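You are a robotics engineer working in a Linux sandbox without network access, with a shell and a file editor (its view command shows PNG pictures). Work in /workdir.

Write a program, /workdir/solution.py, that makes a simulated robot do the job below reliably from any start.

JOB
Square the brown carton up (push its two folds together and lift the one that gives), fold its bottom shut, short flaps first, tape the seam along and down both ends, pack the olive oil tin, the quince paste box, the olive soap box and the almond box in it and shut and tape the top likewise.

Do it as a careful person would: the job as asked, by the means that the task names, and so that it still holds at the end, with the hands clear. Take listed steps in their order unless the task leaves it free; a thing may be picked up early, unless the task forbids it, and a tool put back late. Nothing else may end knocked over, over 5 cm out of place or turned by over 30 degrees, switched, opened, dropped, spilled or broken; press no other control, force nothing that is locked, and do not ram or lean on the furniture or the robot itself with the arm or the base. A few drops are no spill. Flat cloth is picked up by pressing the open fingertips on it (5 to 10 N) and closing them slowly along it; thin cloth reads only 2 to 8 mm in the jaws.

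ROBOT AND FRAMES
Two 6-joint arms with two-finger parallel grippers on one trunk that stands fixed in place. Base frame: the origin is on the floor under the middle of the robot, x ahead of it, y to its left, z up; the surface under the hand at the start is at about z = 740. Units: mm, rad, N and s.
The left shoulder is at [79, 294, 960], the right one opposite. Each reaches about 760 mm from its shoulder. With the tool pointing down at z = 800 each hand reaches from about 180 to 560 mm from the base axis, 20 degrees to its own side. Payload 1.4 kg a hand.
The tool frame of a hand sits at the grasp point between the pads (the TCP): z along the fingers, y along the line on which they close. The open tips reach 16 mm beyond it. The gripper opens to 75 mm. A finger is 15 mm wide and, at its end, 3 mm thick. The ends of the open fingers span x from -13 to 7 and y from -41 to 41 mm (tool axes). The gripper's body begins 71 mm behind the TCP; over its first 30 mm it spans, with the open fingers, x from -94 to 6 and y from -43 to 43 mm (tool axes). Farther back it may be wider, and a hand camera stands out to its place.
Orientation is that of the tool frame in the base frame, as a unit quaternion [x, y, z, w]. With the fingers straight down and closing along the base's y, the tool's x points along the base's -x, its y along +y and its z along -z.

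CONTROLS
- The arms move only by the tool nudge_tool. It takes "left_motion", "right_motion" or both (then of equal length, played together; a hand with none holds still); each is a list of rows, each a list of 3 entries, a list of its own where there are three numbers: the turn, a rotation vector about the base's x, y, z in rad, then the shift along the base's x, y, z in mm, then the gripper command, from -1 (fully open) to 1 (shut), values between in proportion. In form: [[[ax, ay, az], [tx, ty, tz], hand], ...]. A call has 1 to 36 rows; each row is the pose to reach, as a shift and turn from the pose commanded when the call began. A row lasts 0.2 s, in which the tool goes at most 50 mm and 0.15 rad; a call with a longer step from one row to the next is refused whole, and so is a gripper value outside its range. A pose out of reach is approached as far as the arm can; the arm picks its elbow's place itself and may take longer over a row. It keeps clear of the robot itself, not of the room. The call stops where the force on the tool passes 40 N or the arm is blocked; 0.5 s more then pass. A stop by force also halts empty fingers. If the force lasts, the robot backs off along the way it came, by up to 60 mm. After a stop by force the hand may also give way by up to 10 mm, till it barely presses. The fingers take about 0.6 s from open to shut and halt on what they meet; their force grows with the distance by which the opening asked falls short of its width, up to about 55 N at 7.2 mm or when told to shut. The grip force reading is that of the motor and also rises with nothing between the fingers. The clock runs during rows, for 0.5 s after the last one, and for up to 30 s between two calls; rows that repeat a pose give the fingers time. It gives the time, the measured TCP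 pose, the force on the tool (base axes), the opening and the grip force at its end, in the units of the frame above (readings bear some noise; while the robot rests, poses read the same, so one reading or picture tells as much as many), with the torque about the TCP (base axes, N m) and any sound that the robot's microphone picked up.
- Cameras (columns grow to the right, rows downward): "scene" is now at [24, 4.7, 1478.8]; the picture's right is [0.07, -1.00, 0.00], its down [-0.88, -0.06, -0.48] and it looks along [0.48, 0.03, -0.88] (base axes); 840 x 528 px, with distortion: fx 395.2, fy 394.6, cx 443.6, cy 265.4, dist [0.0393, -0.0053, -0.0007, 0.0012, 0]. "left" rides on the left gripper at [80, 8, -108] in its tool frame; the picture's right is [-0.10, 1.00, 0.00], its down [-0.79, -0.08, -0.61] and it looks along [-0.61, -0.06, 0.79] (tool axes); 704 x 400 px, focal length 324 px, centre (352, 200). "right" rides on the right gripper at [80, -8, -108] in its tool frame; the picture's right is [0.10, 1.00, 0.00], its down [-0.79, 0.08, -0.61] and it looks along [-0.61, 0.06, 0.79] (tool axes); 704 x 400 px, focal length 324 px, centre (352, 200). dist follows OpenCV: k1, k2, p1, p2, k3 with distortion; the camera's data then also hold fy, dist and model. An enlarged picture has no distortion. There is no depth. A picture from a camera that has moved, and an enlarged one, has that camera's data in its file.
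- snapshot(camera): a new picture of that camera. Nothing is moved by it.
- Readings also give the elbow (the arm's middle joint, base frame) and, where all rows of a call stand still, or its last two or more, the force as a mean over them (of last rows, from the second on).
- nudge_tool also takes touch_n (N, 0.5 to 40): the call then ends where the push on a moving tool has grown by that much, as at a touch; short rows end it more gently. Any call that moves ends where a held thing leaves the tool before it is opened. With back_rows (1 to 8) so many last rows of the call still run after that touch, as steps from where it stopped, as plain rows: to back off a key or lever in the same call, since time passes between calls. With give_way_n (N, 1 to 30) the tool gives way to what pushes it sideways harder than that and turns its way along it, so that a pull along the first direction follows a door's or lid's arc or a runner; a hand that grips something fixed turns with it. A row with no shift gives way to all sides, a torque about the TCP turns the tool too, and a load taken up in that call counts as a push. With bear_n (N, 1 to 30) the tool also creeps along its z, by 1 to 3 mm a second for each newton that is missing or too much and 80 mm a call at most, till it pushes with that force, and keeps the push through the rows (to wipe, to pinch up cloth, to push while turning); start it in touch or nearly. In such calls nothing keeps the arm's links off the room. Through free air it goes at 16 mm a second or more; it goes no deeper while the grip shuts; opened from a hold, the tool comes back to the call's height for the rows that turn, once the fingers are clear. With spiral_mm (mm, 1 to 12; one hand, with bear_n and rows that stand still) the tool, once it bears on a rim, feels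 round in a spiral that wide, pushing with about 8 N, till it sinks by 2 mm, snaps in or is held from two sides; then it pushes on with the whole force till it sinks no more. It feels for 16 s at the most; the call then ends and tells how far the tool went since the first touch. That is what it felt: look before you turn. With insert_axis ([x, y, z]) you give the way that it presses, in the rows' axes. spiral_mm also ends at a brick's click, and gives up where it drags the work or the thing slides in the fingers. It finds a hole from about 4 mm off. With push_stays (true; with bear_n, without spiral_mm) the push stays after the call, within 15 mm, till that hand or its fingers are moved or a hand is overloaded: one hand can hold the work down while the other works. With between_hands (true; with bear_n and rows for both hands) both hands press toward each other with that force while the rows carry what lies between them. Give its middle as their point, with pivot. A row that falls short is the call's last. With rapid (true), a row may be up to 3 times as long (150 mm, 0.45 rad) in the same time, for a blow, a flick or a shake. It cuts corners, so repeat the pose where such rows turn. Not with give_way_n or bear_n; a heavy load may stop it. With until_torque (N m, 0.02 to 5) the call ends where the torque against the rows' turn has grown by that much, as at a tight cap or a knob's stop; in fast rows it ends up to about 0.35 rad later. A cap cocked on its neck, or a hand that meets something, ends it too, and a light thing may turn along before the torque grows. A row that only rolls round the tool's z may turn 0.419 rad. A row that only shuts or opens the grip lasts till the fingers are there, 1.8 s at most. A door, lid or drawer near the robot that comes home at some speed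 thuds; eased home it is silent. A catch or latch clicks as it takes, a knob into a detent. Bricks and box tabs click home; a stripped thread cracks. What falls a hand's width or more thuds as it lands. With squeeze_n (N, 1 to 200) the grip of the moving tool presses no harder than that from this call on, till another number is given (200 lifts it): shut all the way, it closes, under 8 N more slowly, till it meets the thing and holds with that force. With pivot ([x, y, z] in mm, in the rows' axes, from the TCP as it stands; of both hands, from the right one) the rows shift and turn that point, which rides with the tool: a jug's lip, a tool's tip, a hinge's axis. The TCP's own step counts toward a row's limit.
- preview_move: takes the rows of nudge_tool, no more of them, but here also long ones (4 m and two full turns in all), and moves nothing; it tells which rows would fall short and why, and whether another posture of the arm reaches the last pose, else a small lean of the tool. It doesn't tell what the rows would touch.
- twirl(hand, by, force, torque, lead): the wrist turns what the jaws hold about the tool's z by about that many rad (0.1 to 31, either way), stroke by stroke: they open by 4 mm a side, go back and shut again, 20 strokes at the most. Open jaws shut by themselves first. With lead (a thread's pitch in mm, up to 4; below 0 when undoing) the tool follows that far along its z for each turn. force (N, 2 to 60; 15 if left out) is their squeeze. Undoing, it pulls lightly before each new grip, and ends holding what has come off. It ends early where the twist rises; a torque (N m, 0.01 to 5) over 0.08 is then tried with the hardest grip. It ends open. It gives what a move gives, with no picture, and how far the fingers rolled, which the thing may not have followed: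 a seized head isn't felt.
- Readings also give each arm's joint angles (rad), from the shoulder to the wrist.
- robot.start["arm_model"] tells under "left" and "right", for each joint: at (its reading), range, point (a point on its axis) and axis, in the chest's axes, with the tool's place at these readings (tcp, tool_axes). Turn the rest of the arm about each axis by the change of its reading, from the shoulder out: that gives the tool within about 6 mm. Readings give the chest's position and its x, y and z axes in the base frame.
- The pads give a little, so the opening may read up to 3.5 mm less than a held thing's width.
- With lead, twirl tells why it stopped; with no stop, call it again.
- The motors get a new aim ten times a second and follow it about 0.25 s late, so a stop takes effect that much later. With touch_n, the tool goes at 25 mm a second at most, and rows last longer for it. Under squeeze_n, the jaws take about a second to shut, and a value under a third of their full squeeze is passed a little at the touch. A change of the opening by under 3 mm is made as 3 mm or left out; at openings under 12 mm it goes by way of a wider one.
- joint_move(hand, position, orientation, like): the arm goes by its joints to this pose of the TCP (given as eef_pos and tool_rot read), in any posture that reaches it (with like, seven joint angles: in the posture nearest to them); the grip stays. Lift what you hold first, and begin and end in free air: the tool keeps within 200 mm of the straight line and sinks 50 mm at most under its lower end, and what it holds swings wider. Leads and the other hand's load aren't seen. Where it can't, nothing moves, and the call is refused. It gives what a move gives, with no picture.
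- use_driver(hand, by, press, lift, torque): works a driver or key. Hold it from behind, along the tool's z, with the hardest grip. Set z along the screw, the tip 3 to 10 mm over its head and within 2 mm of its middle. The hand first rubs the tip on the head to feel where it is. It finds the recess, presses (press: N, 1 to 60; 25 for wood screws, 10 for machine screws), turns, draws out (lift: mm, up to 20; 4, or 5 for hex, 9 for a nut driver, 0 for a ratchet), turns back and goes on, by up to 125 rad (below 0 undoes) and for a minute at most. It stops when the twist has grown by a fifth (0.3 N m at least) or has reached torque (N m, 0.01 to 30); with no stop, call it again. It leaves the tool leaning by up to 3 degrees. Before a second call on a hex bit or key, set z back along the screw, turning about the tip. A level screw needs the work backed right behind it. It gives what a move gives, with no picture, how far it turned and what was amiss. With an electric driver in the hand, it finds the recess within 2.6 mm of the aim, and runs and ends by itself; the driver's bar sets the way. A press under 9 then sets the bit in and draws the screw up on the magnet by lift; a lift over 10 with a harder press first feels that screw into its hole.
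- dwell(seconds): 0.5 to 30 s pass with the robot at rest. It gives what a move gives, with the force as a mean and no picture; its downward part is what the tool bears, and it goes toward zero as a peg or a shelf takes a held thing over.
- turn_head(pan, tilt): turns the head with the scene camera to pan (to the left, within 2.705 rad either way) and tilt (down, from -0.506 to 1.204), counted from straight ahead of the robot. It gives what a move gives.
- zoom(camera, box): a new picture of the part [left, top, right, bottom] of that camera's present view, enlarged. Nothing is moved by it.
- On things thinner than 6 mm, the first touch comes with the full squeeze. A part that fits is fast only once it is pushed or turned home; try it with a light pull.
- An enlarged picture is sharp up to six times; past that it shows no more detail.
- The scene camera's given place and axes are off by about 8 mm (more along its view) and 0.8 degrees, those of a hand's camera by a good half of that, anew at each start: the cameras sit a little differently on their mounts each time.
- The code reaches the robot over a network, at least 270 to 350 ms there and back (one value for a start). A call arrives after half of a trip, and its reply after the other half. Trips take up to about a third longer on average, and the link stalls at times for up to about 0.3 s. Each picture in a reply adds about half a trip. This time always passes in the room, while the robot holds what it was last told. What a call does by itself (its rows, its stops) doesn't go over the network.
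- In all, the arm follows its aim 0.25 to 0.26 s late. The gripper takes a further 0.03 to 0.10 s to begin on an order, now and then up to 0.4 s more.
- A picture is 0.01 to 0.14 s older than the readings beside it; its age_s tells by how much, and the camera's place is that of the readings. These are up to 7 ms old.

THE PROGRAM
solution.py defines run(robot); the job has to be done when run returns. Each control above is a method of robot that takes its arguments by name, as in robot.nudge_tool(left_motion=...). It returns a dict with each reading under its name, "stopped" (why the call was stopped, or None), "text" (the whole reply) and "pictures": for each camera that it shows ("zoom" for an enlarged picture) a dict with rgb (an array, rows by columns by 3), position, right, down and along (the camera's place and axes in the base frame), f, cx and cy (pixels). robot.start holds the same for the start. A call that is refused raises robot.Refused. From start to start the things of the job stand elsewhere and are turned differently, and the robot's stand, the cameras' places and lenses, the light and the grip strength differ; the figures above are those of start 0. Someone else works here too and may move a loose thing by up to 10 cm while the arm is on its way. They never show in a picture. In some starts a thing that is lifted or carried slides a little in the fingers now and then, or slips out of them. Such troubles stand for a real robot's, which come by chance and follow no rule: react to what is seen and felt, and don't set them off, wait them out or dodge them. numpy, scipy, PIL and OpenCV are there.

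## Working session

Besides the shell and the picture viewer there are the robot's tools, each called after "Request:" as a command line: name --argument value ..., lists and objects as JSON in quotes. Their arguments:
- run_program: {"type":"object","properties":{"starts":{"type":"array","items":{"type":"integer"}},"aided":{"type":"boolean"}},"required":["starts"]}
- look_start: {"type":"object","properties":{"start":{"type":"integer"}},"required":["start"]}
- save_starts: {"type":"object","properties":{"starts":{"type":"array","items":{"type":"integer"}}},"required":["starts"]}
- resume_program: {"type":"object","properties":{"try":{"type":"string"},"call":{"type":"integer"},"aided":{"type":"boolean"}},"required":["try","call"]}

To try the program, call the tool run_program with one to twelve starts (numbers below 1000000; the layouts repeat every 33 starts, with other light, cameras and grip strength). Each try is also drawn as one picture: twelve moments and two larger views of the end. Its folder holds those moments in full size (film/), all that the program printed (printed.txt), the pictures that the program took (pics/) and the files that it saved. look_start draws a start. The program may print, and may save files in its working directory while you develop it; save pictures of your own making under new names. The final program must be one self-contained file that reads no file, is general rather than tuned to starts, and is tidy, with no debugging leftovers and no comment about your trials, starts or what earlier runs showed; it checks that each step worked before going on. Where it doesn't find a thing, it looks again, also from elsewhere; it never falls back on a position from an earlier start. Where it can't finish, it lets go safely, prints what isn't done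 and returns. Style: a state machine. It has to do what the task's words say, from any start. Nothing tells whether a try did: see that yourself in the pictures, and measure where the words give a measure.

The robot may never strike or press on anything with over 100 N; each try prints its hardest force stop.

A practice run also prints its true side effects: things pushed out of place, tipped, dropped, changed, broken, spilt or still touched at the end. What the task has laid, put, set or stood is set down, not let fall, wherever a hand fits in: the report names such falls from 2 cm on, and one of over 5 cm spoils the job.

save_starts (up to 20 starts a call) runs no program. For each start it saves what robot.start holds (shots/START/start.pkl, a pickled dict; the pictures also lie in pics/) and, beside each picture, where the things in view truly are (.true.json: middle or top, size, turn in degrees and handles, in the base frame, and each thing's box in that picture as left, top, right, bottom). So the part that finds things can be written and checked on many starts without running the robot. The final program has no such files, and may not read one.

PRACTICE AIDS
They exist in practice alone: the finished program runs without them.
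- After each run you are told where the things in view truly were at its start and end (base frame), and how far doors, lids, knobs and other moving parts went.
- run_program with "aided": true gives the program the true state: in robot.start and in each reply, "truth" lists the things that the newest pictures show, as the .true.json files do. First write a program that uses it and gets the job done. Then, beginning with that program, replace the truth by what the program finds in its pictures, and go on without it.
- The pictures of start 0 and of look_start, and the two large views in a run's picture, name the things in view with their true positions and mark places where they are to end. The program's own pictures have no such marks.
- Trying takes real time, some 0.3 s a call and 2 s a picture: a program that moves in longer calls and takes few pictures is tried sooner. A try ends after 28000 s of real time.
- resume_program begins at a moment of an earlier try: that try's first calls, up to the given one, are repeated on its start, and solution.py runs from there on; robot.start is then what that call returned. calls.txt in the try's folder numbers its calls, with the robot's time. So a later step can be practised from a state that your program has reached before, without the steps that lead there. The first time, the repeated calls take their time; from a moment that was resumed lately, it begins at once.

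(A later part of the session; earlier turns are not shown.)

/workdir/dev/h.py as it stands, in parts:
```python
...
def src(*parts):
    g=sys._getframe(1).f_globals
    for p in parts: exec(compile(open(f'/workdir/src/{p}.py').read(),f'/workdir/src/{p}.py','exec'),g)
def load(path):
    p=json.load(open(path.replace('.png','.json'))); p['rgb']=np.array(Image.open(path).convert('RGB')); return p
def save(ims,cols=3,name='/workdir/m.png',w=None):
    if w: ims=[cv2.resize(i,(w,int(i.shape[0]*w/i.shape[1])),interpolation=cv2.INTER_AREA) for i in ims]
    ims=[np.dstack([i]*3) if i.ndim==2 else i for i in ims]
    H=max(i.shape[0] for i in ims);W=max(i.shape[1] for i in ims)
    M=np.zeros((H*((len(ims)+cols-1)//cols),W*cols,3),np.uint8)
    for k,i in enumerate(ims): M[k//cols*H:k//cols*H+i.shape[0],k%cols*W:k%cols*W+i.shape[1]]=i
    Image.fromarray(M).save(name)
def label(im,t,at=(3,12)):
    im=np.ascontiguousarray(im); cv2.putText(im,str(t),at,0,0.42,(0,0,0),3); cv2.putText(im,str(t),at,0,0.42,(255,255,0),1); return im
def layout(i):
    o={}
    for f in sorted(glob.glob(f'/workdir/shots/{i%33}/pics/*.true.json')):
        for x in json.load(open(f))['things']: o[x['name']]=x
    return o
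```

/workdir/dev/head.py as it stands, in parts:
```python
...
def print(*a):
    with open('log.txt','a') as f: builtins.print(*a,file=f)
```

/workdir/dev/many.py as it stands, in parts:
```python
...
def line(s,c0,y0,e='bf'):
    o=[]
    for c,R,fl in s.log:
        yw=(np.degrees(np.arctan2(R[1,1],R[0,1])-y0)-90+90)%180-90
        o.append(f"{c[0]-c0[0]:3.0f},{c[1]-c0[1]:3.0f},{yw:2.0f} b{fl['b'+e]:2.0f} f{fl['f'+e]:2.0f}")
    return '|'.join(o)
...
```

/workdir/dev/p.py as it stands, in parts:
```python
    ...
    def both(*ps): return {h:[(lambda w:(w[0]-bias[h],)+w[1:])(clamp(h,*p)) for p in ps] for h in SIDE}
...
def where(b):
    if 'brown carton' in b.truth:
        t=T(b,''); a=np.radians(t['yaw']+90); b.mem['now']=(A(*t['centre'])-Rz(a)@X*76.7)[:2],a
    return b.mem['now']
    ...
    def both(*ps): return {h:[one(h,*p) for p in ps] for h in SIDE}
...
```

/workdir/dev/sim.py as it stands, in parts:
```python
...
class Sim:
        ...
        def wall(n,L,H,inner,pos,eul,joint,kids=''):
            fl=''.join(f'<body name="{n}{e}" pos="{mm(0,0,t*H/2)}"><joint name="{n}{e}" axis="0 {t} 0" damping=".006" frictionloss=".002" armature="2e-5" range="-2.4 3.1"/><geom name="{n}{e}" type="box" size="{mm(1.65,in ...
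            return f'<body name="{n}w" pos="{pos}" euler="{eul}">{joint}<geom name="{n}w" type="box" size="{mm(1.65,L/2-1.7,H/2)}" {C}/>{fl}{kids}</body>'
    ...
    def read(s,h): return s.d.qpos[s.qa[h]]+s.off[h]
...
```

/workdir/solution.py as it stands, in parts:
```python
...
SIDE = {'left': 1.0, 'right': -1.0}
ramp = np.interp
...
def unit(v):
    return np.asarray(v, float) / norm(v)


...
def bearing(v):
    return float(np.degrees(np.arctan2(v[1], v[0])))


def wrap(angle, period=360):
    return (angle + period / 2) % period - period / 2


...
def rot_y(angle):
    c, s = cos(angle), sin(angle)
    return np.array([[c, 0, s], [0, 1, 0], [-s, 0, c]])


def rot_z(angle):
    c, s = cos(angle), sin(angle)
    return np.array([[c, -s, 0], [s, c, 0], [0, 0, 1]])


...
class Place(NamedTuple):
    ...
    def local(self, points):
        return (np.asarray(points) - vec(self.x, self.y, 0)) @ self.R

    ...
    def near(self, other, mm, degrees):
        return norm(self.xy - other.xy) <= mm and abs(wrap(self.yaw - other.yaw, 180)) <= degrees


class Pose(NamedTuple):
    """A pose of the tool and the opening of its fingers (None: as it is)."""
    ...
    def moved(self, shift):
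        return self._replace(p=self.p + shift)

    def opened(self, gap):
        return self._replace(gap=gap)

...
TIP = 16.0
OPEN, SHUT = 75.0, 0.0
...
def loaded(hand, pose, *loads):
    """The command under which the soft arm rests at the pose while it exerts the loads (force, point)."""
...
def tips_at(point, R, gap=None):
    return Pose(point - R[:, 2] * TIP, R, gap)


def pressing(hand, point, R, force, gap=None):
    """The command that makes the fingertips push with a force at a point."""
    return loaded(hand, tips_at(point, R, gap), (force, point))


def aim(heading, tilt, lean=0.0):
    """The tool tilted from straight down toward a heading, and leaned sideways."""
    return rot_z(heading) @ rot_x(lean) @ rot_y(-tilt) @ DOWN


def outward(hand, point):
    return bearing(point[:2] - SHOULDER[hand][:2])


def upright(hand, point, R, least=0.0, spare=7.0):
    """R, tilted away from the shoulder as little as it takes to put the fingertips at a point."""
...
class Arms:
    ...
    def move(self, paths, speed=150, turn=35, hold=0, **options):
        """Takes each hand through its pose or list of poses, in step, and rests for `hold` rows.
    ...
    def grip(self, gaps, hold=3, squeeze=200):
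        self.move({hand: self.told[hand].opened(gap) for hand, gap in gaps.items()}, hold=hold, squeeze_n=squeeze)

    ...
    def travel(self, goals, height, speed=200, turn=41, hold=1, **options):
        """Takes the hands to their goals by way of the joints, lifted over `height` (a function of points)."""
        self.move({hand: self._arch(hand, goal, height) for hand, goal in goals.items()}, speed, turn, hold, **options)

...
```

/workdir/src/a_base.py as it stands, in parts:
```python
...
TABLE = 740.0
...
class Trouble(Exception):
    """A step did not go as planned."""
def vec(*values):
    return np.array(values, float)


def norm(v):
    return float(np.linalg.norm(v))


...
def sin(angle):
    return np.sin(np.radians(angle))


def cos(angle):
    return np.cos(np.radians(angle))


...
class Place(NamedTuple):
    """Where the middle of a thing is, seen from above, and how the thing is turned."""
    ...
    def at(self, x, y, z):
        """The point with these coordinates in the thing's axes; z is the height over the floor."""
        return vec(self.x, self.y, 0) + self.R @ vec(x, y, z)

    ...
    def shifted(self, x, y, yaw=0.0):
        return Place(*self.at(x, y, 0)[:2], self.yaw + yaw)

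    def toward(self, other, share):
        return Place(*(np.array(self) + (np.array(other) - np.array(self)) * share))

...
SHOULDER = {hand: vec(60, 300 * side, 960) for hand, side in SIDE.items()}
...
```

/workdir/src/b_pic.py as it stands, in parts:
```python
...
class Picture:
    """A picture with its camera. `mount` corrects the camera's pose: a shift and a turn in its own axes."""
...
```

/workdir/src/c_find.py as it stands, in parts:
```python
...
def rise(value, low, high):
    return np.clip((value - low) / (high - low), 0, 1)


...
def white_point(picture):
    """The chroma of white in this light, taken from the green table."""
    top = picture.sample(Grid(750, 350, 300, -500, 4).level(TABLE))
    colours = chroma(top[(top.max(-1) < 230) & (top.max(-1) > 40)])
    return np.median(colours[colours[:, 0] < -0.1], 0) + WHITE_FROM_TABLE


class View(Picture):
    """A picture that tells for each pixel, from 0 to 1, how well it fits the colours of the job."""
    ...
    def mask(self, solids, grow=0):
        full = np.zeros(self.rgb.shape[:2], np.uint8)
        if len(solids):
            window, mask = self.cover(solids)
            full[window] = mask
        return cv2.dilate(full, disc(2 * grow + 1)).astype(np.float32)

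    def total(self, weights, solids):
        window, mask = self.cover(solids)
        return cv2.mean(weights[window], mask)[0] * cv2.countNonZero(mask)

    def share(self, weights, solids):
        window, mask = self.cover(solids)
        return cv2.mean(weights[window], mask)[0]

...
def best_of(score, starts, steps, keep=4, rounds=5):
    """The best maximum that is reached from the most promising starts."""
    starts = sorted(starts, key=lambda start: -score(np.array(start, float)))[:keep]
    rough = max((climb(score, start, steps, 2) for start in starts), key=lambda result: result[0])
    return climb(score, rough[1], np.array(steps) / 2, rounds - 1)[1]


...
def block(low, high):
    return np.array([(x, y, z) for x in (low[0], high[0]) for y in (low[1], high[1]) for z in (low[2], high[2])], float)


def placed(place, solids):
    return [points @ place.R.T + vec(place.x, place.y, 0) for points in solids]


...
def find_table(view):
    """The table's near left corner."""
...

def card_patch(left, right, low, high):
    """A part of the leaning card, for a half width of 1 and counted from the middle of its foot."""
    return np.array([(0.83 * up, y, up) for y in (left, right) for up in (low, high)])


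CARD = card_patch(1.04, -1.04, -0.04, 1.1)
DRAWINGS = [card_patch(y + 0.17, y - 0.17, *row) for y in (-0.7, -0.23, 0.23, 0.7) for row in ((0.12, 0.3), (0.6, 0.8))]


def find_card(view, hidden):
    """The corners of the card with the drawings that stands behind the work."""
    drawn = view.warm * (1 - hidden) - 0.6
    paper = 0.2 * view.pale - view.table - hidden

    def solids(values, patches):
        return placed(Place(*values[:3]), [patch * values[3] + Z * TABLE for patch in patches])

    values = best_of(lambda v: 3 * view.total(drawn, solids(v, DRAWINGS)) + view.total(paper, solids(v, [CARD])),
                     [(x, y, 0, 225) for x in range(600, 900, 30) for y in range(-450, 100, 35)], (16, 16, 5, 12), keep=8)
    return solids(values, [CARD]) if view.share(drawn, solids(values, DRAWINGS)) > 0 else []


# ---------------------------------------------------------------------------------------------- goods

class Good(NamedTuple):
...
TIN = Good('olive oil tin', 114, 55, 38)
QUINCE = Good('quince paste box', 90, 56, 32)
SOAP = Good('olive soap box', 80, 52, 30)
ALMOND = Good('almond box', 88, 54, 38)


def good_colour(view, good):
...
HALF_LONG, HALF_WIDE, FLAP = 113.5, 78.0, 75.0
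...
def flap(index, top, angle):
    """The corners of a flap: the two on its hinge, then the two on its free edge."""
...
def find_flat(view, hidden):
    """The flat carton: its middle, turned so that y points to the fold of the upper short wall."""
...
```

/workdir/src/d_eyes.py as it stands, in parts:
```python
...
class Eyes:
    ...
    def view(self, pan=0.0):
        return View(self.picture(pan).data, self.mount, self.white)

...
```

View /workdir/m.png

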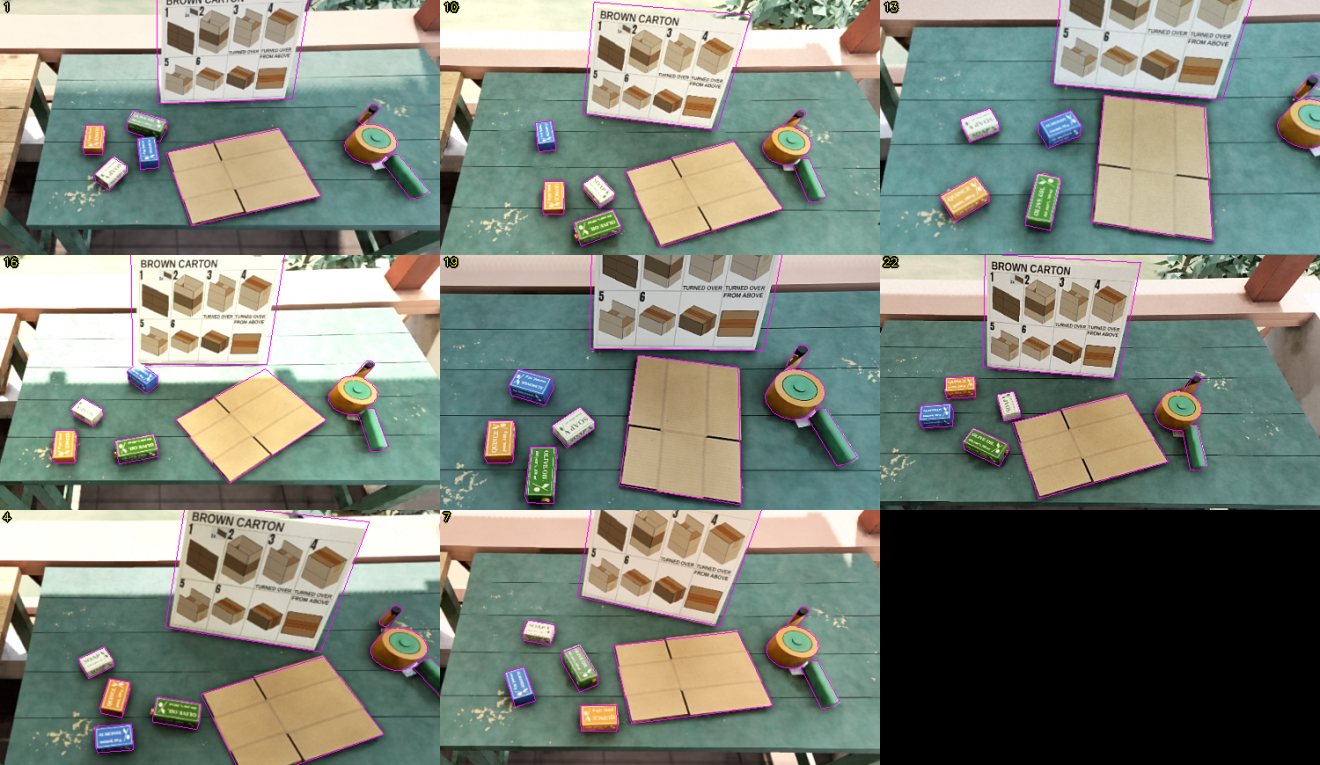

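```bash
cd /workdir; python3 - <<'E'
s=open('src/c_find.py').read()
a=s.index("def card_patch("); b=s.index("# ---------------------------------------------------------------------------------------------- goods")
s=s[:a]+'''def card_patch(left, right, low, high):
    """A part of the leaning card, counted from the middle of its foot."""
    return np.array([(0.83 * up, y, TABLE + up) for y in (left, right) for up in (low, high)])


CARD = card_patch(230, -230, -9, 243)
DRAWINGS = [card_patch(y + 37, y - 37, *row) for y in (-155, -51, 51, 155) for row in ((26, 66), (133, 177))]


def find_card(view, hidden):
    """The corners of the card with the drawings that stands behind the work, if there is one."""
    drawn = view.warm * (1 - hidden) - 0.6
    paper = 0.2 * view.pale - view.table - hidden

    def score(values):
        place = Place(*values)
        return 3 * view.total(drawn, placed(place, DRAWINGS)) + view.total(paper, placed(place, [CARD]))

    starts = [(x, y, 0) for x in range(600, 900, 30) for y in range(-450, 100, 35)]
    place = Place(*best_of(score, starts, (16, 16, 5), keep=8))
    return placed(place, [CARD]) if view.share(drawn, placed(place, DRAWINGS)) > 0 else []


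'''+s[b:]
s=s.replace("""ALMOND = Good('almond box', 88, 54, 38)
""","""ALMOND = Good('almond box', 88, 54, 38)
GOODS = (TIN, QUINCE, SOAP, ALMOND)
""")
open('src/c_find.py','w').write(s)
E
cat > src/e_plan.py <<'E'


# ---------------------------------------------------------------------------------------------- making room

PACKING = Place(432, 5, 0)


class Patch(NamedTuple):
    """A rectangle on the table, or an array of them."""
    x: np.ndarray
    y: np.ndarray
    yaw: np.ndarray
    half_x: np.ndarray
    half_y: np.ndarray

    def extent(self, heading):
        return self.half_x * abs(cos(heading - self.yaw)) + self.half_y * abs(sin(heading - self.yaw))

    def gap(self, other):
        headings = (self.yaw, self.yaw + 90, other.yaw, other.yaw + 90)
        return np.max(np.broadcast_arrays(*(abs((other.x - self.x) * cos(h) + (other.y - self.y) * sin(h))
                                            - self.extent(h) - other.extent(h) for h in headings)), 0)

    def clear_of(self, others, room):
        return np.all([self.gap(other) > room for other in others], 0)


def good_patch(good, place):
    return Patch(*place, good.length / 2 + 2, good.width / 2)


def flat_patch(place):
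    return Patch(*place, 126, 187)


def left_reach(place):
    return np.hypot(place.x - SHOULDER['left'][0], place.y - SHOULDER['left'][1])


class Shift(NamedTuple):
    """One good is to be carried or, where the fingers can't take it, dragged to a place."""
    good: Good
    goal: Place
    carried: bool


class Parking:
    """Plans how the goods get out of the way of the work, to where the left hand can take them for packing.

    Its tests take a place or an array of places, and some millimetres to spare.
    """

    def __init__(self, corner, work, carton, tall):
        self.corner, self.carton, self.tall = corner, carton, tall
        self.work_area = [Patch(500, -320, 0, 500, 500), Patch(work.x - 5, work.y, 0, 105, 295)] if work else []
        self.rng = np.random.default_rng(0)

    def parked(self, good, place, spare=0):
        return good_patch(good, place).clear_of(self.work_area, spare)

    def graspable(self, good, place, others, spare=0):
        reach = left_reach(place)
        return ((reach > 230 + spare) & (reach < 510 - spare) & Patch(*place, 36, 48).clear_of(others, spare)
                & Patch(*place, 105, 70).clear_of(self.tall, spare))

    def packable(self, good, place, others, spare=0):
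        carton = Patch(*PACKING, HALF_WIDE, HALF_LONG + 5)
        return self.graspable(good, place, others, spare) & Patch(*place, 105, 70).clear_of([carton], spare)

    def free(self, good, place, others, spare):
        patch = good_patch(good, place)
        return ((place.x - self.corner[0] > 18 + patch.extent(0) / 2) & patch.clear_of(others + [self.carton], 6 + spare)
                & (self.corner[1] - place.y > 18 + patch.extent(90) / 2))

    def draggable(self, good, start, goal, others):
        way = np.degrees(np.arctan2(goal.y - start.y, goal.x - start.x))
        patch = good_patch(good, start)
        length = np.hypot(goal.x - start.x, goal.y - start.y) + patch.extent(way)
        lane = Patch(start.x + cos(way) * length / 2, start.y + sin(way) * length / 2, way, length / 2,
                     patch.extent(way + 90))
        return lane.clear_of(others + [self.carton], 2) & (left_reach(goal) > 260) & (left_reach(goal) < 680)

    @staticmethod
    def others(good, places):
        return [good_patch(other, place) for other, place in places.items() if other != good]

    def some_shift(self, good, places, count=400):
        """A shift of a good to a place that is picked by chance among the useful ones."""
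        start, others = places[good], self.others(good, places)
        carried = bool(self.graspable(good, start, others)) and self.rng.random() < 0.85
        yaws = self.rng.choice([90, 90, 90, 0, 45, 135], count) if carried else np.full(count, start.yaw)
        goals = Place(self.rng.uniform(self.corner[0], 700, count), self.rng.uniform(-50, self.corner[1], count), yaws)
        spare = 6 if carried else 14
        graspable = self.graspable(good, goals, others, spare)
        possible = self.free(good, goals, others, spare) & (
            graspable if carried else self.draggable(good, start, goals, others))
        worth = (2 * self.parked(good, goals, spare) + 0.8 * graspable + 0.4 * self.packable(good, goals, others, spare)
                 + self.rng.normal(0, 0.002, 2) @ np.array(goals[:2]))
        if not possible.any():
            return None
        best = np.argmax(np.where(possible, worth, -np.inf))
        return Shift(good, Place(*(float(values[best]) for values in goals)), carried)

    def unready(self, places):
        """The goods that are in the way, or the next one to be packed if it can't be taken."""
        first = next(good for good in GOODS if good in places)
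        return ([good for good, place in places.items() if not self.parked(good, place)]
                or [first][:not self.packable(first, places[first], self.others(first, places))])

    def later_shifts(self, places):
        places, count = dict(places), 0
        for good in [good for good in GOODS if good in places]:
            count += not self.packable(good, places[good], self.others(good, places), 3)
            del places[good]
        return count

    def plan(self, places, tries=250):
        """The shortest series of shifts that was found."""
        best, lowest = None, np.inf
        for attempt in range(4 * tries):
            now, shifts, cost = dict(places), [], 0.0
            while (unready := self.unready(now)) and cost + len(unready) < min(lowest, 10):
                choice = unready if self.rng.random() < 0.85 else list(now)
                shift = self.some_shift(choice[self.rng.integers(len(choice))], now)
                if shift:
                    cost += (1 if shift.carried else 1.2) + norm(shift.goal.xy - now[shift.good].xy) / 2000
                    now[shift.good] = shift.goal
                    shifts.append(shift)
                elif self.rng.random() < 0.2:
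                    break
            if not unready and (cost := cost + 1.2 * self.later_shifts(now)) < lowest:
                best, lowest = shifts, cost
            if best is not None and (attempt >= tries or not best):
                return best
        raise Trouble('there is no room to put the goods aside')


def flat_route(start, goal, far, right):
    """Places that lead the flat carton toward a goal, with its edges kept short of `far` and left of `right`."""
    goal = goal._replace(yaw=start.yaw + np.clip(goal.yaw - start.yaw, -48, 48))
    route = [start.toward(goal, share) for share in np.linspace(0.15, 1, 7)]
    return [Place(min(place.x, far - flat_patch(place).extent(0)), max(place.y, right + flat_patch(place).extent(90)),
                  place.yaw) for place in route]
E
cat > dev/t_plan.py <<'E'
from t_find import *
src('e_plan')
import pickle
def scene(i):
    D=load(sorted(glob.glob(f'/workdir/shots/{i}/pics/*_scene.png'))[0]); v=View(D,np.zeros(6),white_point(Picture(D))); tb=find_table(v)
    L=layout(i); t=L.get('brown carton')
    if t: fl=Place(*t['centre'][:2],t['yaw']).shifted(75,0,90)
    else: fl=find_flat(v,1-v.mask([block((tb[0]-20,tb[1]-1400,740),(tb[0]+600,tb[1]+20,790))]))[1]
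    return tb,tuple(fl),{g.name:(*L[g.name]['centre'][:2],L[g.name]['yaw']) for g in GOODS if g.name in L}
if not os.path.exists('scenes.pkl'): pickle.dump([scene(i) for i in range(33)],open('scenes.pkl','wb'))
rng=np.random.default_rng(1); ims=[]
for i,(tb,fl,G) in enumerate(pickle.load(open('scenes.pkl','rb'))):
    fl=Place(*fl); P={g:Place(*G[g.name]) for g in GOODS if g.name in G}; work=Place(472,np.clip(tb[1]-440,-105,-60),0); t0=time.time(); o=''
    im=np.full((150,190,3),255,np.uint8); px=lambda x,y:(int((560-y)/5),int((900-x)/5))
    def dr(p,c,t=1): cv2.polylines(im,[np.array([px(*Place(*p[:3]).at(a*p.half_x,b*p.half_y,0)[:2]) for a,b in((1,1),(1,-1),(-1,-1),(-1,1))])],True,c,t)
    dr(flat_patch(fl),(150,100,0)); dr(Patch(tb[0]+300,tb[1]-700,0,300,700),(0,150,0)); [dr(good_patch(g,p),(170,170,170)) for g,p in P.items()]
    try:
      for stage,pk in enumerate([Parking(tb,work,flat_patch(fl),[]),Parking(tb,None,Patch(*PACKING,78,118),[Patch(*PACKING,78,118)])]):
        while P and len(o)<40:
            pl=pk.plan(P)
            if not pl:
                if stage==0: [dr(good_patch(g,p),(255,0,0) if g==TIN else (0,0,255)) for g,p in P.items()]; o+=' |'; break
                del P[next(g for g in GOODS if g in P)]; o+='.'; continue
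            s=pl[0]; o+=' '+('c' if s.carried else 'd')+s.good.name.split()[-2][0]; cv2.line(im,px(*P[s.good][:2]),px(*s.goal[:2]),(0,200,200) if s.carried else (200,0,200))
            P[s.good]=Place(*(np.array(s.goal)+rng.normal(0,1,3)*((3,3,3) if s.carried else (7,7,10))))
    except Trouble as e: o+=' FAIL'
    print(i,tb,vec(*fl).round(),len(G),o,f'{time.time()-t0:.0f}s'); ims.append(label(im,i))
save(ims,7)
E
cd dev; time python3 t_plan.py
```

```text
0 [196. 540.] [ 471. -182.   -7.] 4  cs cp co |.... 4s
1 [332. 320.] [ 514. -268.   14.] 4  da cs ca dp do co co |. cs dp dp... 28s
2 [296. 332.] [ 503. -334.  -39.] 4  dp ds da do co |... da. 17s
3 [292. 524.] [ 480. -161.   25.] 4  ds co |... da. 4s
4 [256. 332.] [ 403. -379.   19.] 4  ca cp do ds |.. ds.. 12s
5 [292. 452.] [ 479. -236.  -28.] 4  co ca ds cp |.... 8s
6 [204. 420.] [ 456. -297.   -4.] 4  cp da co ds |.... 7s
7 [308. 396.] [ 514. -290.    8.] 4  ca cp do ds ca |.. ds.. 15s
8 [308. 476.] [ 422. -210.   -6.] 4  ds cp co |... da. 6s
9 [248. 384.] [ 445. -314.  -15.] 4  da ca ds cs co cp cp cp cp |.... 18s
10 [244. 380.] [ 457. -343.   18.] 4  cp da co ds |.... 9s
11 [340. 488.] [ 545. -170.   26.] 4  cp da ds co |.... 9s
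12 [268. 316.] [ 478. -371.   -1.] 4  cp da co co ds ds |.. ds. da. 15s
13 [292. 316.] [ 531. -303.   80.] 4  ds co cp da |.. da. da. 11s
14 [196. 500.] [ 400. -150.    0.] 4  co ds ca |.... 5s
15 [248. 428.] [ 515. -218.   12.] 4  da cs cp co |.... 7s
16 [336. 408.] [ 547. -304.   33.] 4  cp da ds co |... da. 12s
17 [288. 368.] [ 424. -244.   16.] 4  cp ds do da |... da. 11s
18 [244. 532.] [ 403. -140.   28.] 4  co ds |... da. 4s
19 [236. 440.] [ 516. -235.   80.] 4  da co cp ds |.... 8s
20 [244. 424.] [ 427. -166.  -16.] 4  cp cs da |... da. 6s
21 [236. 372.] [ 471. -302.   -8.] 4  da ds co cp |.... 9s
22 [276. 516.] [ 484. -176.   17.] 4  co ca dp ds |.... 7s
23 [292. 392.] [ 501. -223.  -31.] 4  cs cp da co ca |.... 11s
24 [288. 476.] [ 475. -248.   -1.] 4  da cp co ds |.... 8s
25 [332. 412.] [ 516. -333.   16.] 4  da ds cp do |.. ds.. 12s
26 [296. 524.] [ 419. -141.    1.] 4  co ds |... da. 4s
27 [280. 432.] [ 500. -250.    0.] 4  ca cp co ds |.... 8s
28 [296. 412.] [ 458. -277.   -1.] 4  da cp co ca ds |.... 11s
29 [188. 376.] [ 481. -268.   36.] 4  cs ca co dp |.... 9s
30 [348. 468.] [ 484. -151.   18.] 4  co ds cp |... da. 6s
31 [236. 432.] [ 419. -213.   13.] 4  ds da cp co |.... 7s
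32 [344. 340.] [ 513. -407.    6.] 4  da ds ds do dp |. dp. da ds.. 19s
real	5m28.743s
user	5m28.377s
sys	0m0.360s
```

View /workdir/m.png

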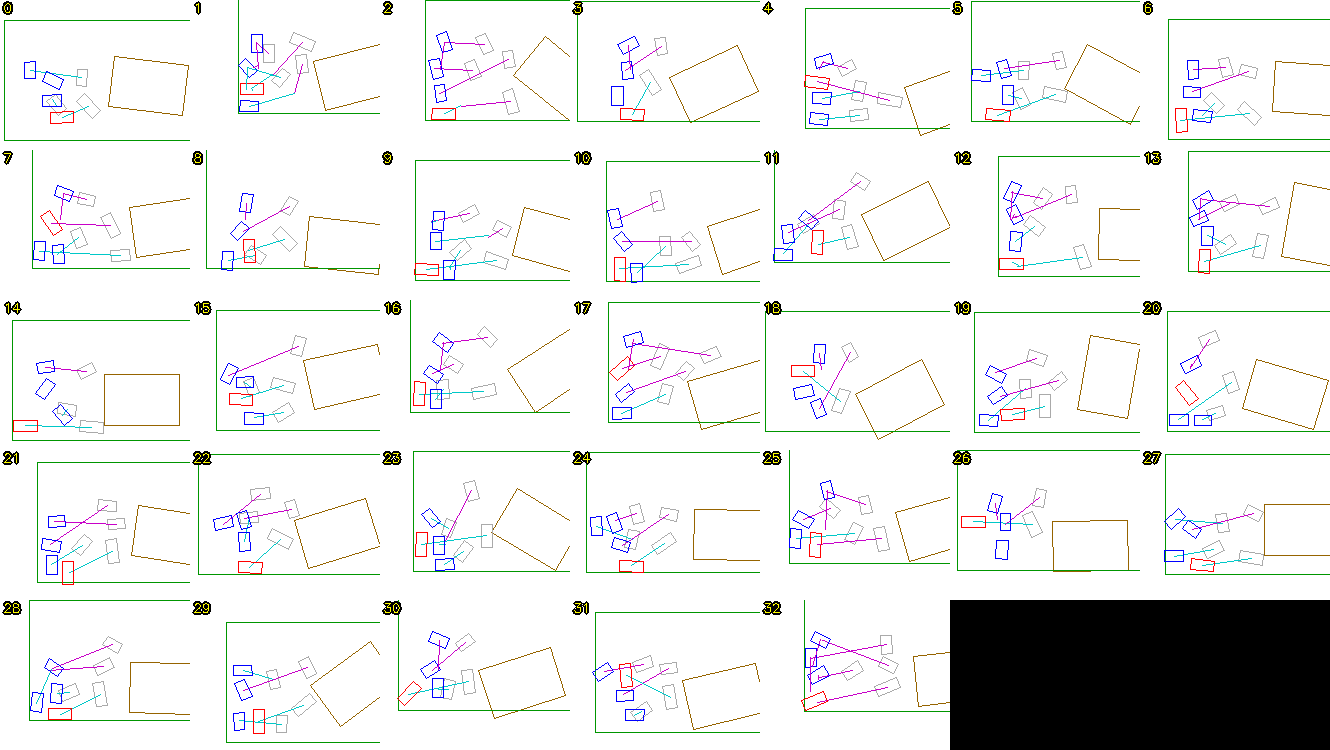

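```bash
cd /workdir; python3 - <<'E'
s=open('src/e_plan.py').read()
s=s.replace("""        self.rng = np.random.default_rng(0)
""","""        self.rng = np.random.default_rng(0)
        self.shifts, self.expected = [], {}
""")
a=s.index("    def free("); b=s.index("    def draggable(")
s=s[:a]+'''    def rim(self, good, place):
        """How far the middle half of a good is from the table's edges."""
        patch = good_patch(good, place)
        return np.minimum(place.x - self.corner[0] - patch.extent(0) / 2, self.corner[1] - place.y - patch.extent(90) / 2)

'''+s[b:]
s=s.replace("""        possible = self.free(good, goals, others, spare) & (
            graspable if carried else self.draggable(good, start, goals, others))
""","""        rim = self.rim(good, goals)
        possible = ((rim > 18) & good_patch(good, goals).clear_of(others + [self.carton], 6 + spare)
                    & (graspable if carried else self.draggable(good, start, goals, others)))
""")
s=s.replace("""                 + self.rng.normal(0, 0.002, 2) @ np.array(goals[:2]))""","""                 + self.rng.uniform(0, 0.5) * rise(rim, 20, 70) + self.rng.normal(0, 0.002, 2) @ np.array(goals[:2]))""")
s=s.replace("""                    cost += (1 if shift.carried else 1.2) + norm(shift.goal.xy - now[shift.good].xy) / 2000
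""","""                    cost += ((1 if shift.carried else 1.2) + norm(shift.goal.xy - now[shift.good].xy) / 2000
                             + 0.5 * rise(self.rim(shift.good, shift.goal), 60, 20))
""")
s=s.replace("tries=250","tries=150").replace("4 * tries","8 * tries").replace("min(lowest, 10)","min(lowest, 14)")
s=s.replace("""        raise Trouble('there is no room to put the goods aside')
""","""        raise Trouble('there is no room to put the goods aside')

    def next_shift(self, places):
        \"\"\"What to do next, or None if all is ready. A plan is kept as long as the goods lie as it expects.\"\"\"
        if not self.unready(places):
            return None
        if not (self.shifts and all(place.near(self.expected[good], 10, 12) for good, place in places.items())):
            self.shifts, self.expected = self.plan(places), dict(places)
        shift = self.shifts.pop(0)
        self.expected[shift.good] = shift.goal
        return shift
""").replace("if best is not None and (attempt >= tries or not best):","if best is not None and attempt >= tries:")
open('src/e_plan.py','w').write(s)
s=open('dev/t_plan.py').read()
s=s.replace("pl=pk.plan(P)","pl=pk.next_shift(P)").replace("s=pl[0];","s=pl;").replace("print(i,tb,vec(*fl).round(),len(G),o,f'{time.time()-t0:.0f}s')","print(f'{i}:{o.replace(\" \",\"\")}',end=' ')")
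open('dev/t_plan.py','w').write(s)
E
cat > src/f_moves.py <<'E'


# ---------------------------------------------------------------------------------------------- moving the goods

GRIP_DEPTH = 17.0
GRIP_TILT = 7.0
GOODS_SQUEEZE = 20


def grasp_pose(place, z):
    """The left hand with its fingertips at a height, closing across the place's x axis."""
    point = place.at(0, 0, z)
    heading = outward('left', point)
    return tips_at(point, upright('left', point, aim(heading + wrap(place.yaw - heading, 180), GRIP_TILT), spare=3))


def take(arms, good, place):
    """Takes a good from above, beginning over it, and lifts it."""
    z = TABLE + good.height - GRIP_DEPTH
    arms.move({'left': grasp_pose(place, z + 32)}, speed=100, hold=1)
    arms.move({'left': grasp_pose(place, z).moved(arms.lag('left'))}, speed=60, hold=1)
    arms.grip({'left': SHUT}, hold=5, squeeze=GOODS_SQUEEZE)
    check_held(arms, good)
    arms.move({'left': grasp_pose(place, z + 62)}, speed=100, hold=1)
    check_held(arms, good)


def check_held(arms, good):
    if abs(arms.gap('left') - good.width + 1) > 5:
        raise Trouble(f'the {good.name} is not between the fingers')


def put_down(arms, good, place):
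    z = TABLE + good.height - GRIP_DEPTH
    arms.travel({'left': grasp_pose(place, z + 62)}, lambda points: TABLE + good.height + 40, speed=150)
    check_held(arms, good)
    lag = arms.lag('left')
    arms.move({'left': [grasp_pose(place, z + rise).moved(lag) for rise in (10, -10)]}, speed=60, hold=1)
    arms.move({'left': grasp_pose(place, z).moved(lag * (1, 1, 0)).opened(OPEN)}, hold=3, squeeze_n=200)
    arms.move({'left': grasp_pose(place, z + 70)}, speed=100)


def drag_pose(point):
    """The shut left hand with its fingertips at a point and its camera to the side."""
    return tips_at(point, upright('left', point, aim(outward('left', point), 0) @ rot_z(70), 25, 12), SHUT)


def drag_good(arms, good, start, goal, force=8):
    """Presses the fingertips on the middle of a good, beginning over it, and slides it over the table."""
    top = TABLE + good.height
    push = force * (0.37 * np.append(unit(goal.xy - start.xy), 0) - Z)

    def pose(share, z, load=np.zeros(3)):
        point = start.toward(goal, share).at(0, 0, z)
        return loaded('left', drag_pose(point), (load, point))

    arms.move({'left': pose(0, top + 18)}, speed=100, hold=1)
    lag = arms.lag('left')
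    arms.move({'left': [pose(0, top - 3).moved(lag), pose(0, top, -Z * force)]}, speed=60, hold=1)
    arms.move({'left': [pose(share, top, push) for share in np.linspace(0, 1, 7)]}, speed=70, hold=2)
    arms.move({'left': [pose(1, top), pose(1, top + 70)]}, speed=100)


# Each good goes into the near (-1) or the far (1) row of the carton, onto a floor of this height.
STOWAGE = {TIN: (-1, 747), QUINCE: (1, 747), SOAP: (-1, 747 + TIN.height), ALMOND: (1, 747 + QUINCE.height)}


def stow_pose(good, carton, x, y, floor, lean=0.0):
    point = carton.at(x, y, floor + good.height - GRIP_DEPTH)
    R = carton.R @ rot_y(-lean) @ aim(-90, GRIP_TILT)
    return tips_at(point, R if lean else upright('left', point, R))


def stow(arms, good, carton):
    """Brings the held good over the flaps and sets it down inside the carton."""
    row, floor = STOWAGE[good]
    x, lean = (42, 16.6) if row > 0 else (-35, -11)

    def pose(x, z, y=-24, lean=0.0):
        return stow_pose(good, carton, x, y, z, lean)

    start = carton.local(arms.told['left'].tips)
    arms.travel({'left': pose(np.clip(start[0], -100, 20), 930, max(start[1], 230))}, lambda points: TABLE + 80)
    arms.move({'left': [pose(0, 935, 100), pose(0, 935, -10)]}, speed=120, hold=1)
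    check_held(arms, good)
    arms.move({'left': [pose(0, 880, -10), pose(0, 845, -15)]}, speed=100, hold=1)
    lag = arms.lag('left')
    down = [pose(10 * row, 830, lean=lean / 2), pose(x, max(802, floor + 22), lean=lean)]
    arms.move({'left': [p.moved(lag) for p in down]}, speed=60, hold=1)
    down = [pose(x, floor + 8, lean=lean), pose(x - 2 * row, floor - 8, lean=lean)]
    arms.move({'left': [p.moved(lag) for p in down]}, speed=40, hold=1)
    arms.move({'left': pose(x - 4 * row, floor + 4, lean=lean).opened(good.width + 9)}, hold=3, squeeze_n=200)
    arms.move({'left': [pose(x - 8 * row, floor + 30, lean=lean * 0.9), pose(10 * row, max(floor + 50, 835), lean=lean / 3),
                        pose(0, 870, -10), pose(0, 925, -10), pose(0, 925, 200)]}, speed=100)


# ---------------------------------------------------------------------------------------------- opening the carton

def flat_poses(place, spots, z, loads=None):
    """The shut hands with their fingertips over spots of the flat carton."""
    poses = {}
    for hand, spot in spots.items():
        point = place.at(*spot, z)
        R = upright(hand, point, aim(outward(hand, point), 0), 17, 10)
        poses[hand] = pressing(hand, point, R, loads[hand] if loads else np.zeros(3), SHUT)
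    return poses


def drag_flat(arms, start, route, spots, force=7):
    """Presses the fingertips on the flat carton, beginning over it, and slides it along a route."""
    top = TABLE + 10
    arms.move(flat_poses(start, spots, top + 15), speed=100, hold=1)
    arms.move(flat_poses(start, spots, top, dict.fromkeys(spots, -Z * force)), speed=80, hold=1)
    path = []
    for before, place in zip([start] + route, route):
        ways = {hand: place.at(*spot, 0) - before.at(*spot, 0) for hand, spot in spots.items()}
        path.append(flat_poses(place, spots, top, {hand: force * (0.37 * way / max(norm(way), 4) - Z)
                                                   for hand, way in ways.items()}))
    arms.move({hand: [poses[hand] for poses in path] for hand in spots}, speed=70, hold=2)
    arms.move({hand: [flat_poses(route[-1], spots, z)[hand] for z in (top, top + 90)] for hand in spots}, speed=100)


def fold_poses(carton, z):
    """The shut hands just outside the two folds of the flat carton; `carton` is its lower long wall."""
    return {'left': tips_at(carton.at(0, 125, z), aim(carton.yaw, 0, -40), SHUT),
            'right': tips_at(carton.at(0, -275, z), aim(carton.yaw, 0), SHUT)}


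def square_up(arms, carton, over):
    """Pushes the folds together, lifts the right one and bends it past square, so that it stays open."""
    left = carton.R @ Y
    arms.move(fold_poses(carton, TABLE + 20), speed=100, hold=1)
    down = fold_poses(carton, TABLE)
    lags = {hand: arms.lag(hand) for hand in SIDE}
    arms.move({hand: loaded(hand, pose, (-3 * Z, pose.tips)).moved(lags[hand]) for hand, pose in down.items()},
              speed=50, hold=1)
    folds = {hand: np.append(down[hand].tips[:2], arms.pose(hand).tips[2]) - 14 * SIDE[hand] * left for hand in SIDE}

    def brace(force, lean=-40):
        return pressing('left', folds['left'], aim(carton.yaw, 0, lean), -force * left - 3 * Z)

    def push(force, rise=0.0, up=0.0):
        return pressing('right', folds['right'] + Z * rise, down['right'].R, force * left + up * Z)

    arms.move({'left': brace(3), 'right': push(3, up=-1)}, speed=40, hold=1)
    arms.move({'left': brace(24), 'right': push(24)}, speed=60, hold=1)
    hinge = carton.at(0, carton.local(arms.pose('right').tips)[1] + 144, TABLE + 4)
    arms.move({'right': push(24, 35, 2)}, speed=30, hold=1)

    def bend(angle, firm=1, off=0):
        R = aim(carton.yaw, ramp(angle, [30, 100], [0, 31.5]), -ramp(angle, [60, 120], [0, 28.6]))
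        out, on = Z * sin(angle) - left * cos(angle), Z * cos(angle) + left * sin(angle)
        point = hinge + out * 152 + R[:, 2] * ramp(angle, [20, 90], [10, 16]) - R[:, 1] * (8 + off)
        force = on * ramp(angle, [90, 115], [1.5, 2.5]) - out * ramp(angle, [20, 50, 90, 115, 140], [10, 5, 3, 5, 3])
        return pressing('right', point, R, force * firm)

    arms.move({'left': brace(10), 'right': bend(22)}, speed=60)
    arms.move({'left': brace(5), 'right': [bend(angle) for angle in (30, 40, 50)]}, speed=60)
    arms.move({'left': brace(2, -63), 'right': [bend(angle) for angle in (60, 70, 80, 90)]}, speed=80)
    arms.move({'right': [bend(angle) for angle in (100, 110, 122)]}, speed=80)
    arms.move({'left': [arms.told['left'].moved(left * out + Z * up) for out, up in ((8, 25), (30, 60), (170, 100))]})
    arms.move({'right': [bend(angle) for angle in np.linspace(122, over, 5)]}, speed=60, hold=2)
    arms.move({'right': [bend(angle, 0) for angle in np.linspace(over, 70, 7)[1:]] + [bend(70, 0, 30)]}, speed=80)


def end_flap_poses(carton, opening, back, up):
    """The hands before the short flaps at the near end of the lying carton."""
    skew = 64 * cos(opening) / sin(opening)
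    return {hand: tips_at(carton.at(-96 - back, 111.5 * side - skew, TABLE + 64 + up), aim(carton.yaw, 70), 45)
            for hand, side in SIDE.items()}


def stand_up(arms, carton, opening, goal):
    """Takes the lying carton by its near short flaps and tips it onto its far end."""
    arms.move({hand: [end_flap_poses(carton, opening, back, up)[hand] for back, up in ((40, 10), (0, 0))]
               for hand in SIDE}, speed=100, hold=1)
    arms.grip(dict.fromkeys(SIDE, SHUT), squeeze=8)
    check_pinched(arms, SIDE)
    first, last = carton.shifted(116, 0), goal.shifted(-77, 0)

    def pose(hand, tipped, tilt, lift=-2.0):
        edge = first.toward(last, min(tipped / 55, 1))
        point = edge.at(0, 0, TABLE + lift) + edge.R @ rot_y(tipped) @ vec(-215, 111.5 * SIDE[hand], 68)
        return tips_at(point, aim(edge.yaw, tilt))

    arms.move({hand: [pose(hand, tipped, 70 - tipped, ramp(tipped, [0, 10, 45, 55], [5, 15, 15, -2]))
                      for tipped in np.linspace(0, 55, 8)] for hand in SIDE}, speed=100, turn=23, hold=1)
    for hand in SIDE:
        arms.move({hand: [arms.told[hand].opened(20)] * 3 + [pose(hand, 55, 52), pose(hand, 55, 52).opened(SHUT)]}, hold=4)
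    arms.move({hand: [pose(hand, tipped, 107 - tipped) for tipped in np.linspace(55, 90, 5)] for hand in SIDE},
              speed=80, hold=1)
    arms.grip(dict.fromkeys(SIDE, 45))
    arms.move({hand: [Pose(arms.told[hand].p + goal.R @ shift, aim(goal.yaw, tilt))
                      for shift, tilt in (((-25, 0, 70), 32), ((-40, 70 * side, 75), 40))] for hand, side in SIDE.items()},
              speed=80)


def check_pinched(arms, hands):
    if not all(1.2 < arms.gap(hand) < 9 for hand in hands):
        raise Trouble('the fingers missed a flap')


# ---------------------------------------------------------------------------------------------- moving the carton

def clamp_pose(hand, carton, x, z, gap=0.0, force=0.0, lift=0.0, back=0.0, tilt=52):
    """The shut hand at its end wall of the carton, or a gap off it and drawn back."""
    side, k = SIDE[hand], ramp(carton.yaw, [15, 53], [0, 1])
    if hand == 'left':
        R, away = aim(-80 - 40 * k, tilt + (60 - tilt) * k), vec(0, 0.2, 0.7)
    else:
        R, away = aim(55 - 25 * k - 0.15 * k * back, 60, 17 * k - 0.1 * k * back), vec(-0.8 * k, 0.2 * k - 0.2, 0.8 - 0.35 * k)
    R = carton.R @ R
    pose = Pose(carton.at(*(vec(x, side * (HALF_LONG + gap), z) + away * back)) - R @ (-6, 0, TIP), R, SHUT)
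    return loaded(hand, pose, (carton.R @ (0, -side * force, lift), pose.tips))


class Clamp:
    """Holds the carton between the fingertips of both hands, by its end walls."""

    def __init__(self, arms, z, x=0.0, lever=0.0, tilt=52, force=6.5):
        self.arms, self.z, self.x, self.tilt, self.force = arms, z, {'left': x - lever, 'right': x}, tilt, force
        self.lags = dict.fromkeys(SIDE, np.zeros(3))

    def pose(self, hand, carton, up=0.0, **options):
        return clamp_pose(hand, carton, self.x[hand], self.z + up, tilt=self.tilt, **options).moved(self.lags[hand])

    def hover(self, carton):
        return {hand: self.pose(hand, carton, gap=25, back=90) for hand in SIDE}

    def close(self, carton):
        self.arms.move({hand: [self.pose(hand, carton, gap=18, back=15), self.pose(hand, carton, gap=10)]
                        for hand in SIDE}, speed=100, hold=1)
        self.lags = {hand: self.arms.lag(hand) for hand in SIDE}
        self.arms.move({hand: [self.pose(hand, carton), self.pose(hand, carton, force=self.force)] for hand in SIDE},
                       speed=60, hold=1)
        self.check()

    def tips(self):
        return [pose.p + pose.R @ (-6, 0, TIP) for pose in map(self.arms.pose, SIDE)]

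    def check(self):
        left, right = self.tips()
        if not 190 < norm(left - right) < 260:
            raise Trouble('the carton is not between the hands')

    def felt(self):
        left, right = self.tips()
        return np.append((left + right)[:2] / 2, bearing(left - right))

    def open(self, carton, up=0.0):
        self.arms.move({hand: [self.pose(hand, carton, up), self.pose(hand, carton, up, gap=20),
                               self.pose(hand, carton, up, gap=25, back=90)] for hand in SIDE}, speed=80)

    def slide(self, start, goal, up, lift):
        """Moves the carton, and makes up for what the soft arms fall short by."""
        self.close(start)
        first, lead, done = self.felt(), np.zeros(3), 0.0

        def pose(hand, share):
            carton = start.toward(goal, share)
            twist = -carton.R @ X * SIDE[hand] * HALF_LONG * np.radians(lead[2])
            return self.pose(hand, carton, up, force=self.force, lift=lift).moved(np.append(lead[:2], 0) + twist)

        for share in (0.35, 0.7, 1, 1, 1):
            self.arms.move({hand: [pose(hand, s) for s in np.linspace(done, share, 3)] for hand in SIDE},
                           speed=60, turn=17, hold=1)
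            self.check()
            short, done = first + (np.array(goal) - start) * share - self.felt(), share
            if share == 1 and norm(short[:2]) < 4 and abs(short[2]) < 1.5:
                break
            lead = np.clip(lead + short * (0.8, 0.8, 1.2), (-35, -35, -17), (35, 35, 17))
        if up:
            self.arms.move({hand: self.pose(hand, goal, -4, force=self.force) for hand in SIDE}, speed=60, hold=1)
        self.open(goal)

    def tumble(self, start, goal, high, end):
        """Lifts the carton by its near side, so that it swings over between the fingertips, and sets it down."""
        self.close(start)
        self.arms.move({hand: [self.pose(hand, start.toward(goal, share), (high - self.z) * share, force=self.force, lift=0.5)
                               for share in (0.25, 0.5, 0.75, 1)] for hand in SIDE}, speed=60, turn=23, hold=2)
        self.check()
        self.arms.move({hand: self.pose(hand, goal, end - 8 - self.z, force=self.force) for hand in SIDE}, speed=50, hold=1)
        self.open(goal, end - self.z)


# ---------------------------------------------------------------------------------------------- folding

class Top:
    """Poses over the upper end of the standing carton, in its axes and from the height of its long hinges."""

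    def __init__(self, carton, z):
        self.carton, self.z = carton, z

    def at(self, x, y, z):
        return self.carton.at(x, y, self.z + z)

    def press(self, hand, point, R, force=(0, 0, 0), gap=SHUT):
        return pressing(hand, self.at(*point), self.carton.R @ R, self.carton.R @ force, gap)

    @staticmethod
    def on_flap(hinge, inward, angle, radius, off=0.0):
        """A point on a flap's outer face, or off it, and the direction out of that face."""
        out = Z * sin(angle) - inward * cos(angle)
        return hinge + (Z * cos(angle) + inward * sin(angle)) * radius + out * (4 + off), out

    def short_flap(self, hand, angle, force=0.0, off=0.0, radius=None):
        inward = -Y * SIDE[hand]
        point, out = self.on_flap(-112 * inward - 3.5 * Z, inward, angle, radius or ramp(angle, [90, 150], [56, 46]), off)
        heading = -90 if hand == 'left' else ramp(angle, [0, 90], [55, 65])
        return self.press(hand, point, aim(heading, ramp(angle, [0, 45, 90, 150], [52, 43, 32, 18])), -out * force)

    def pinch(self, angle, gap, down=0.0, brace=0.0, back=0.0):
        """The left hand with the far flap between its fingers."""
        point, _ = self.on_flap(vec(77, 85 + back, 0), -X, angle, 34, -4)
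        return self.press('left', point, rot_y(-angle) @ aim(-90, 76), (-brace, -0.08 * down, -down), gap)

    def prod(self, y, z, force=0.0):
        """The right hand over the right short flap."""
        return self.press('right', (-20, y, z), aim(80, 55), -Z * force)

    def near_flap(self, angle, force=0.0, off=0.0, y=55, radius=48, down=0.0):
        point, out = self.on_flap(vec(-77, y, 0), X, angle, radius, off)
        return self.press('right', point, aim(0, ramp(angle, [0, 90], [55, 48])), -out * force - Z * down)

    def astride(self, z=4.0, down=13.0, brace=0.0, y=75):
        """The left hand with a finger on each long flap."""
        return self.press('left', (0, y, z), aim(-90, 45), (0, -brace, -down), OPEN)

    def beside_seam(self, z=4.0, down=13.0, brace=0.0, x=24, y=10, heading=-146, tilt=60):
        """The shut left hand on the far flap, out of the tape gun's way."""
        return self.press('left', (x, y, z), aim(heading, tilt), (0, -brace, -down))


def fold_short(arms, top, limits):
    """Folds the short flaps in, beyond shut, so that they stay down."""
    def pose(hand, angle, firm):
        angle = min(angle, limits[hand])
        return top.short_flap(hand, angle, firm * ramp(angle, [0, 15, 50, 90, 150], [0, 6, 5, 4, 6]))

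    most = max(limits.values())
    arms.move({hand: [pose(hand, angle, 1) for angle in np.linspace(0, most, 12)] for hand in SIDE}, speed=80, hold=15)
    arms.move({hand: [pose(hand, angle, 0) for angle in np.linspace(most, 90, 4)] + [top.short_flap(hand, 70, 0, 70, 30)]
               for hand in SIDE}, speed=100)


def fold_long(arms, top):
    """Rolls the far flap down with the left hand and pushes the near one over with the right, creasing both."""
    arms.move({'left': top.pinch(0, 50), 'right': top.prod(-62, 20)}, speed=80, hold=1)
    arms.grip({'left': SHUT}, hold=4, squeeze=40)
    check_pinched(arms, ['left'])
    arms.move({'left': top.pinch(0, SHUT, 7), 'right': top.prod(-62, -12, 2)}, speed=80, hold=1)
    arms.move({'left': [top.pinch(angle, SHUT, 7) for angle in np.linspace(12, 84, 7)] + [top.pinch(84, SHUT, 8)]},
              speed=80, turn=29, hold=1)
    arms.move({'right': [top.prod(-70, 60), top.near_flap(0, 0, 0, -60, 140), top.near_flap(0, 0, 50, -20, 130),
                         top.near_flap(0, 0, 35, 20, 70), top.near_flap(0, 0, 25)]}, hold=1)
    stages = ((0, 0, 0), (5, 4, 3), (10, 8, 7), (15, 12, 10), (20, 15, 10), (35, 11, 7), (50, 8, 5), (65, 6, 3))
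    arms.move({'left': [top.pinch(84, SHUT, 8, brace) for _, _, brace in stages],
               'right': [top.near_flap(angle, force) for angle, force, _ in stages]}, speed=60, hold=10)
    arms.move({'left': [top.pinch(angle, SHUT, down) for angle, down in ((84, 6), (60, 4), (46, 1))],
               'right': top.near_flap(65, down=6)}, speed=100, hold=1)
    arms.move({'left': top.pinch(46, 30)}, hold=3, squeeze_n=200)
    arms.move({'left': top.pinch(46, 30, back=60), 'right': top.near_flap(90, y=40, down=10)}, hold=8)
    arms.move({'right': [top.near_flap(90), top.near_flap(60, off=5), top.near_flap(45, off=55)]}, speed=100)
E
cd dev; (python3 t_plan.py > plan.txt 2>&1 &) ; cat ../runs/084*/solution.py | tail -22; ls -d ../runs/07* ../runs/08* | tr '\n' ' '
```

```text
    b.move(right=[at(-108,z+6,82,(0,2,0)),at(-102,12,80,(0,1.5,-8))],speed=60,hold=1); look(b,'over',0,zt)
    b.move(right=at(-50,12,79,(0,2,-8)),speed=50,hold=1); look(b,'top',0,zt); mark(b,'top'); print(felt())
    b.move(right=at(-50,12,79,(0,2,-11)),left=[hold(75,0,0),hold(100,0,0,40),side(70,0,0,45,90,-140,60),side(30,0,0,45,100,-148,62)],speed=120,hold=1)
    b.move(right=[at(10,12,60,(0,2,-11)),at(70,12,46,(0,2,-11))],speed=50,hold=1); look(b,'top',1,zt)
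    b.move(left=[side(10,0,0,35,40),side(10,0,0,10),side()],speed=100,hold=1); look(b,'side',1,zt); mark(b,'side')
    b.move(right=at(95,14,40,(0,2,-7)),speed=50,hold=1); look(b,'top',0,zt)
    b.move(right=[at(106,14,38,(0,2,-5)),at(120,8,36,(0,2,-3))],speed=50,hold=1); look(b,'edge',0,zt)
    b.move(right=[at(130,-15,36,(0,0,-2)),at(129,-20,36,(0,-5,-2))],left=[side(),side(Fy=-3)],speed=50,hold=1); look(b,'wall',0,zt)
    b.move(right=[at(129,-45,36,(0,-5,-2)),at(129,-64,41,(0,-5,-2))],speed=50,hold=1); look(b,'down',0,zt); mark(b,'down')
    for al in (48,56,64):
        b.move(right=at(129,-64,al,(0,-5,0)),speed=50,hold=1); look(b,'cut',0,zt)
        if 'snap' in b.r['text']: break
    b.move(right=at(150,-60,al),left=side(),speed=50,hold=1); look(b,'off',0,zt)
    b.move(left=[side(F=0),side(10,0,0,50,90)],speed=100,hold=1)
    b.move(right=[at(165,40,70),at(100,100,80),at(-100,100,85)],speed=120,hold=1); look(b,'away',1,zt); mark(b,'taped')
def run(robot):
    b=Bot(robot); restore(b,'080'); b.snap(); c,yaw=where(b)
    b.move(right=[(b.p['right']+A(0,-120,60),)])
    slide(b,c,yaw,A(452,-72),np.radians(52),810,6.5,0.3,35); mark(b,'slid'); c,yaw=where(b)
    astride(b,c,yaw,843); c,yaw=where(b); mark(b,'astride')
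    gun_pick(b,A(523,-508),np.radians(26)); tape(b,c,yaw,845); gun_back(b); mark(b,'done')
    p=b.snap(); zoomat(robot,'scene',p,A(*c,820),260)
../runs/070_start24 ../runs/071_start24 ../runs/072_start24 ../runs/073_start24 ../runs/074_start24 ../runs/075_start24 ../runs/076_start24 ../runs/077_start24 ../runs/078_start24 ../runs/079_start24 ../runs/080_start24 ../runs/081_start24 ../runs/082_start24 ../runs/083_start24 ../runs/084_start24 ../runs/085_start1 ../runs/085_start10 ../runs/085_start13 ../runs/085_start16 ../runs/085_start19 ../runs/085_start22 ../runs/085_start4 ../runs/085_start7 ../runs/086_start16 ../runs/087_start16 
```

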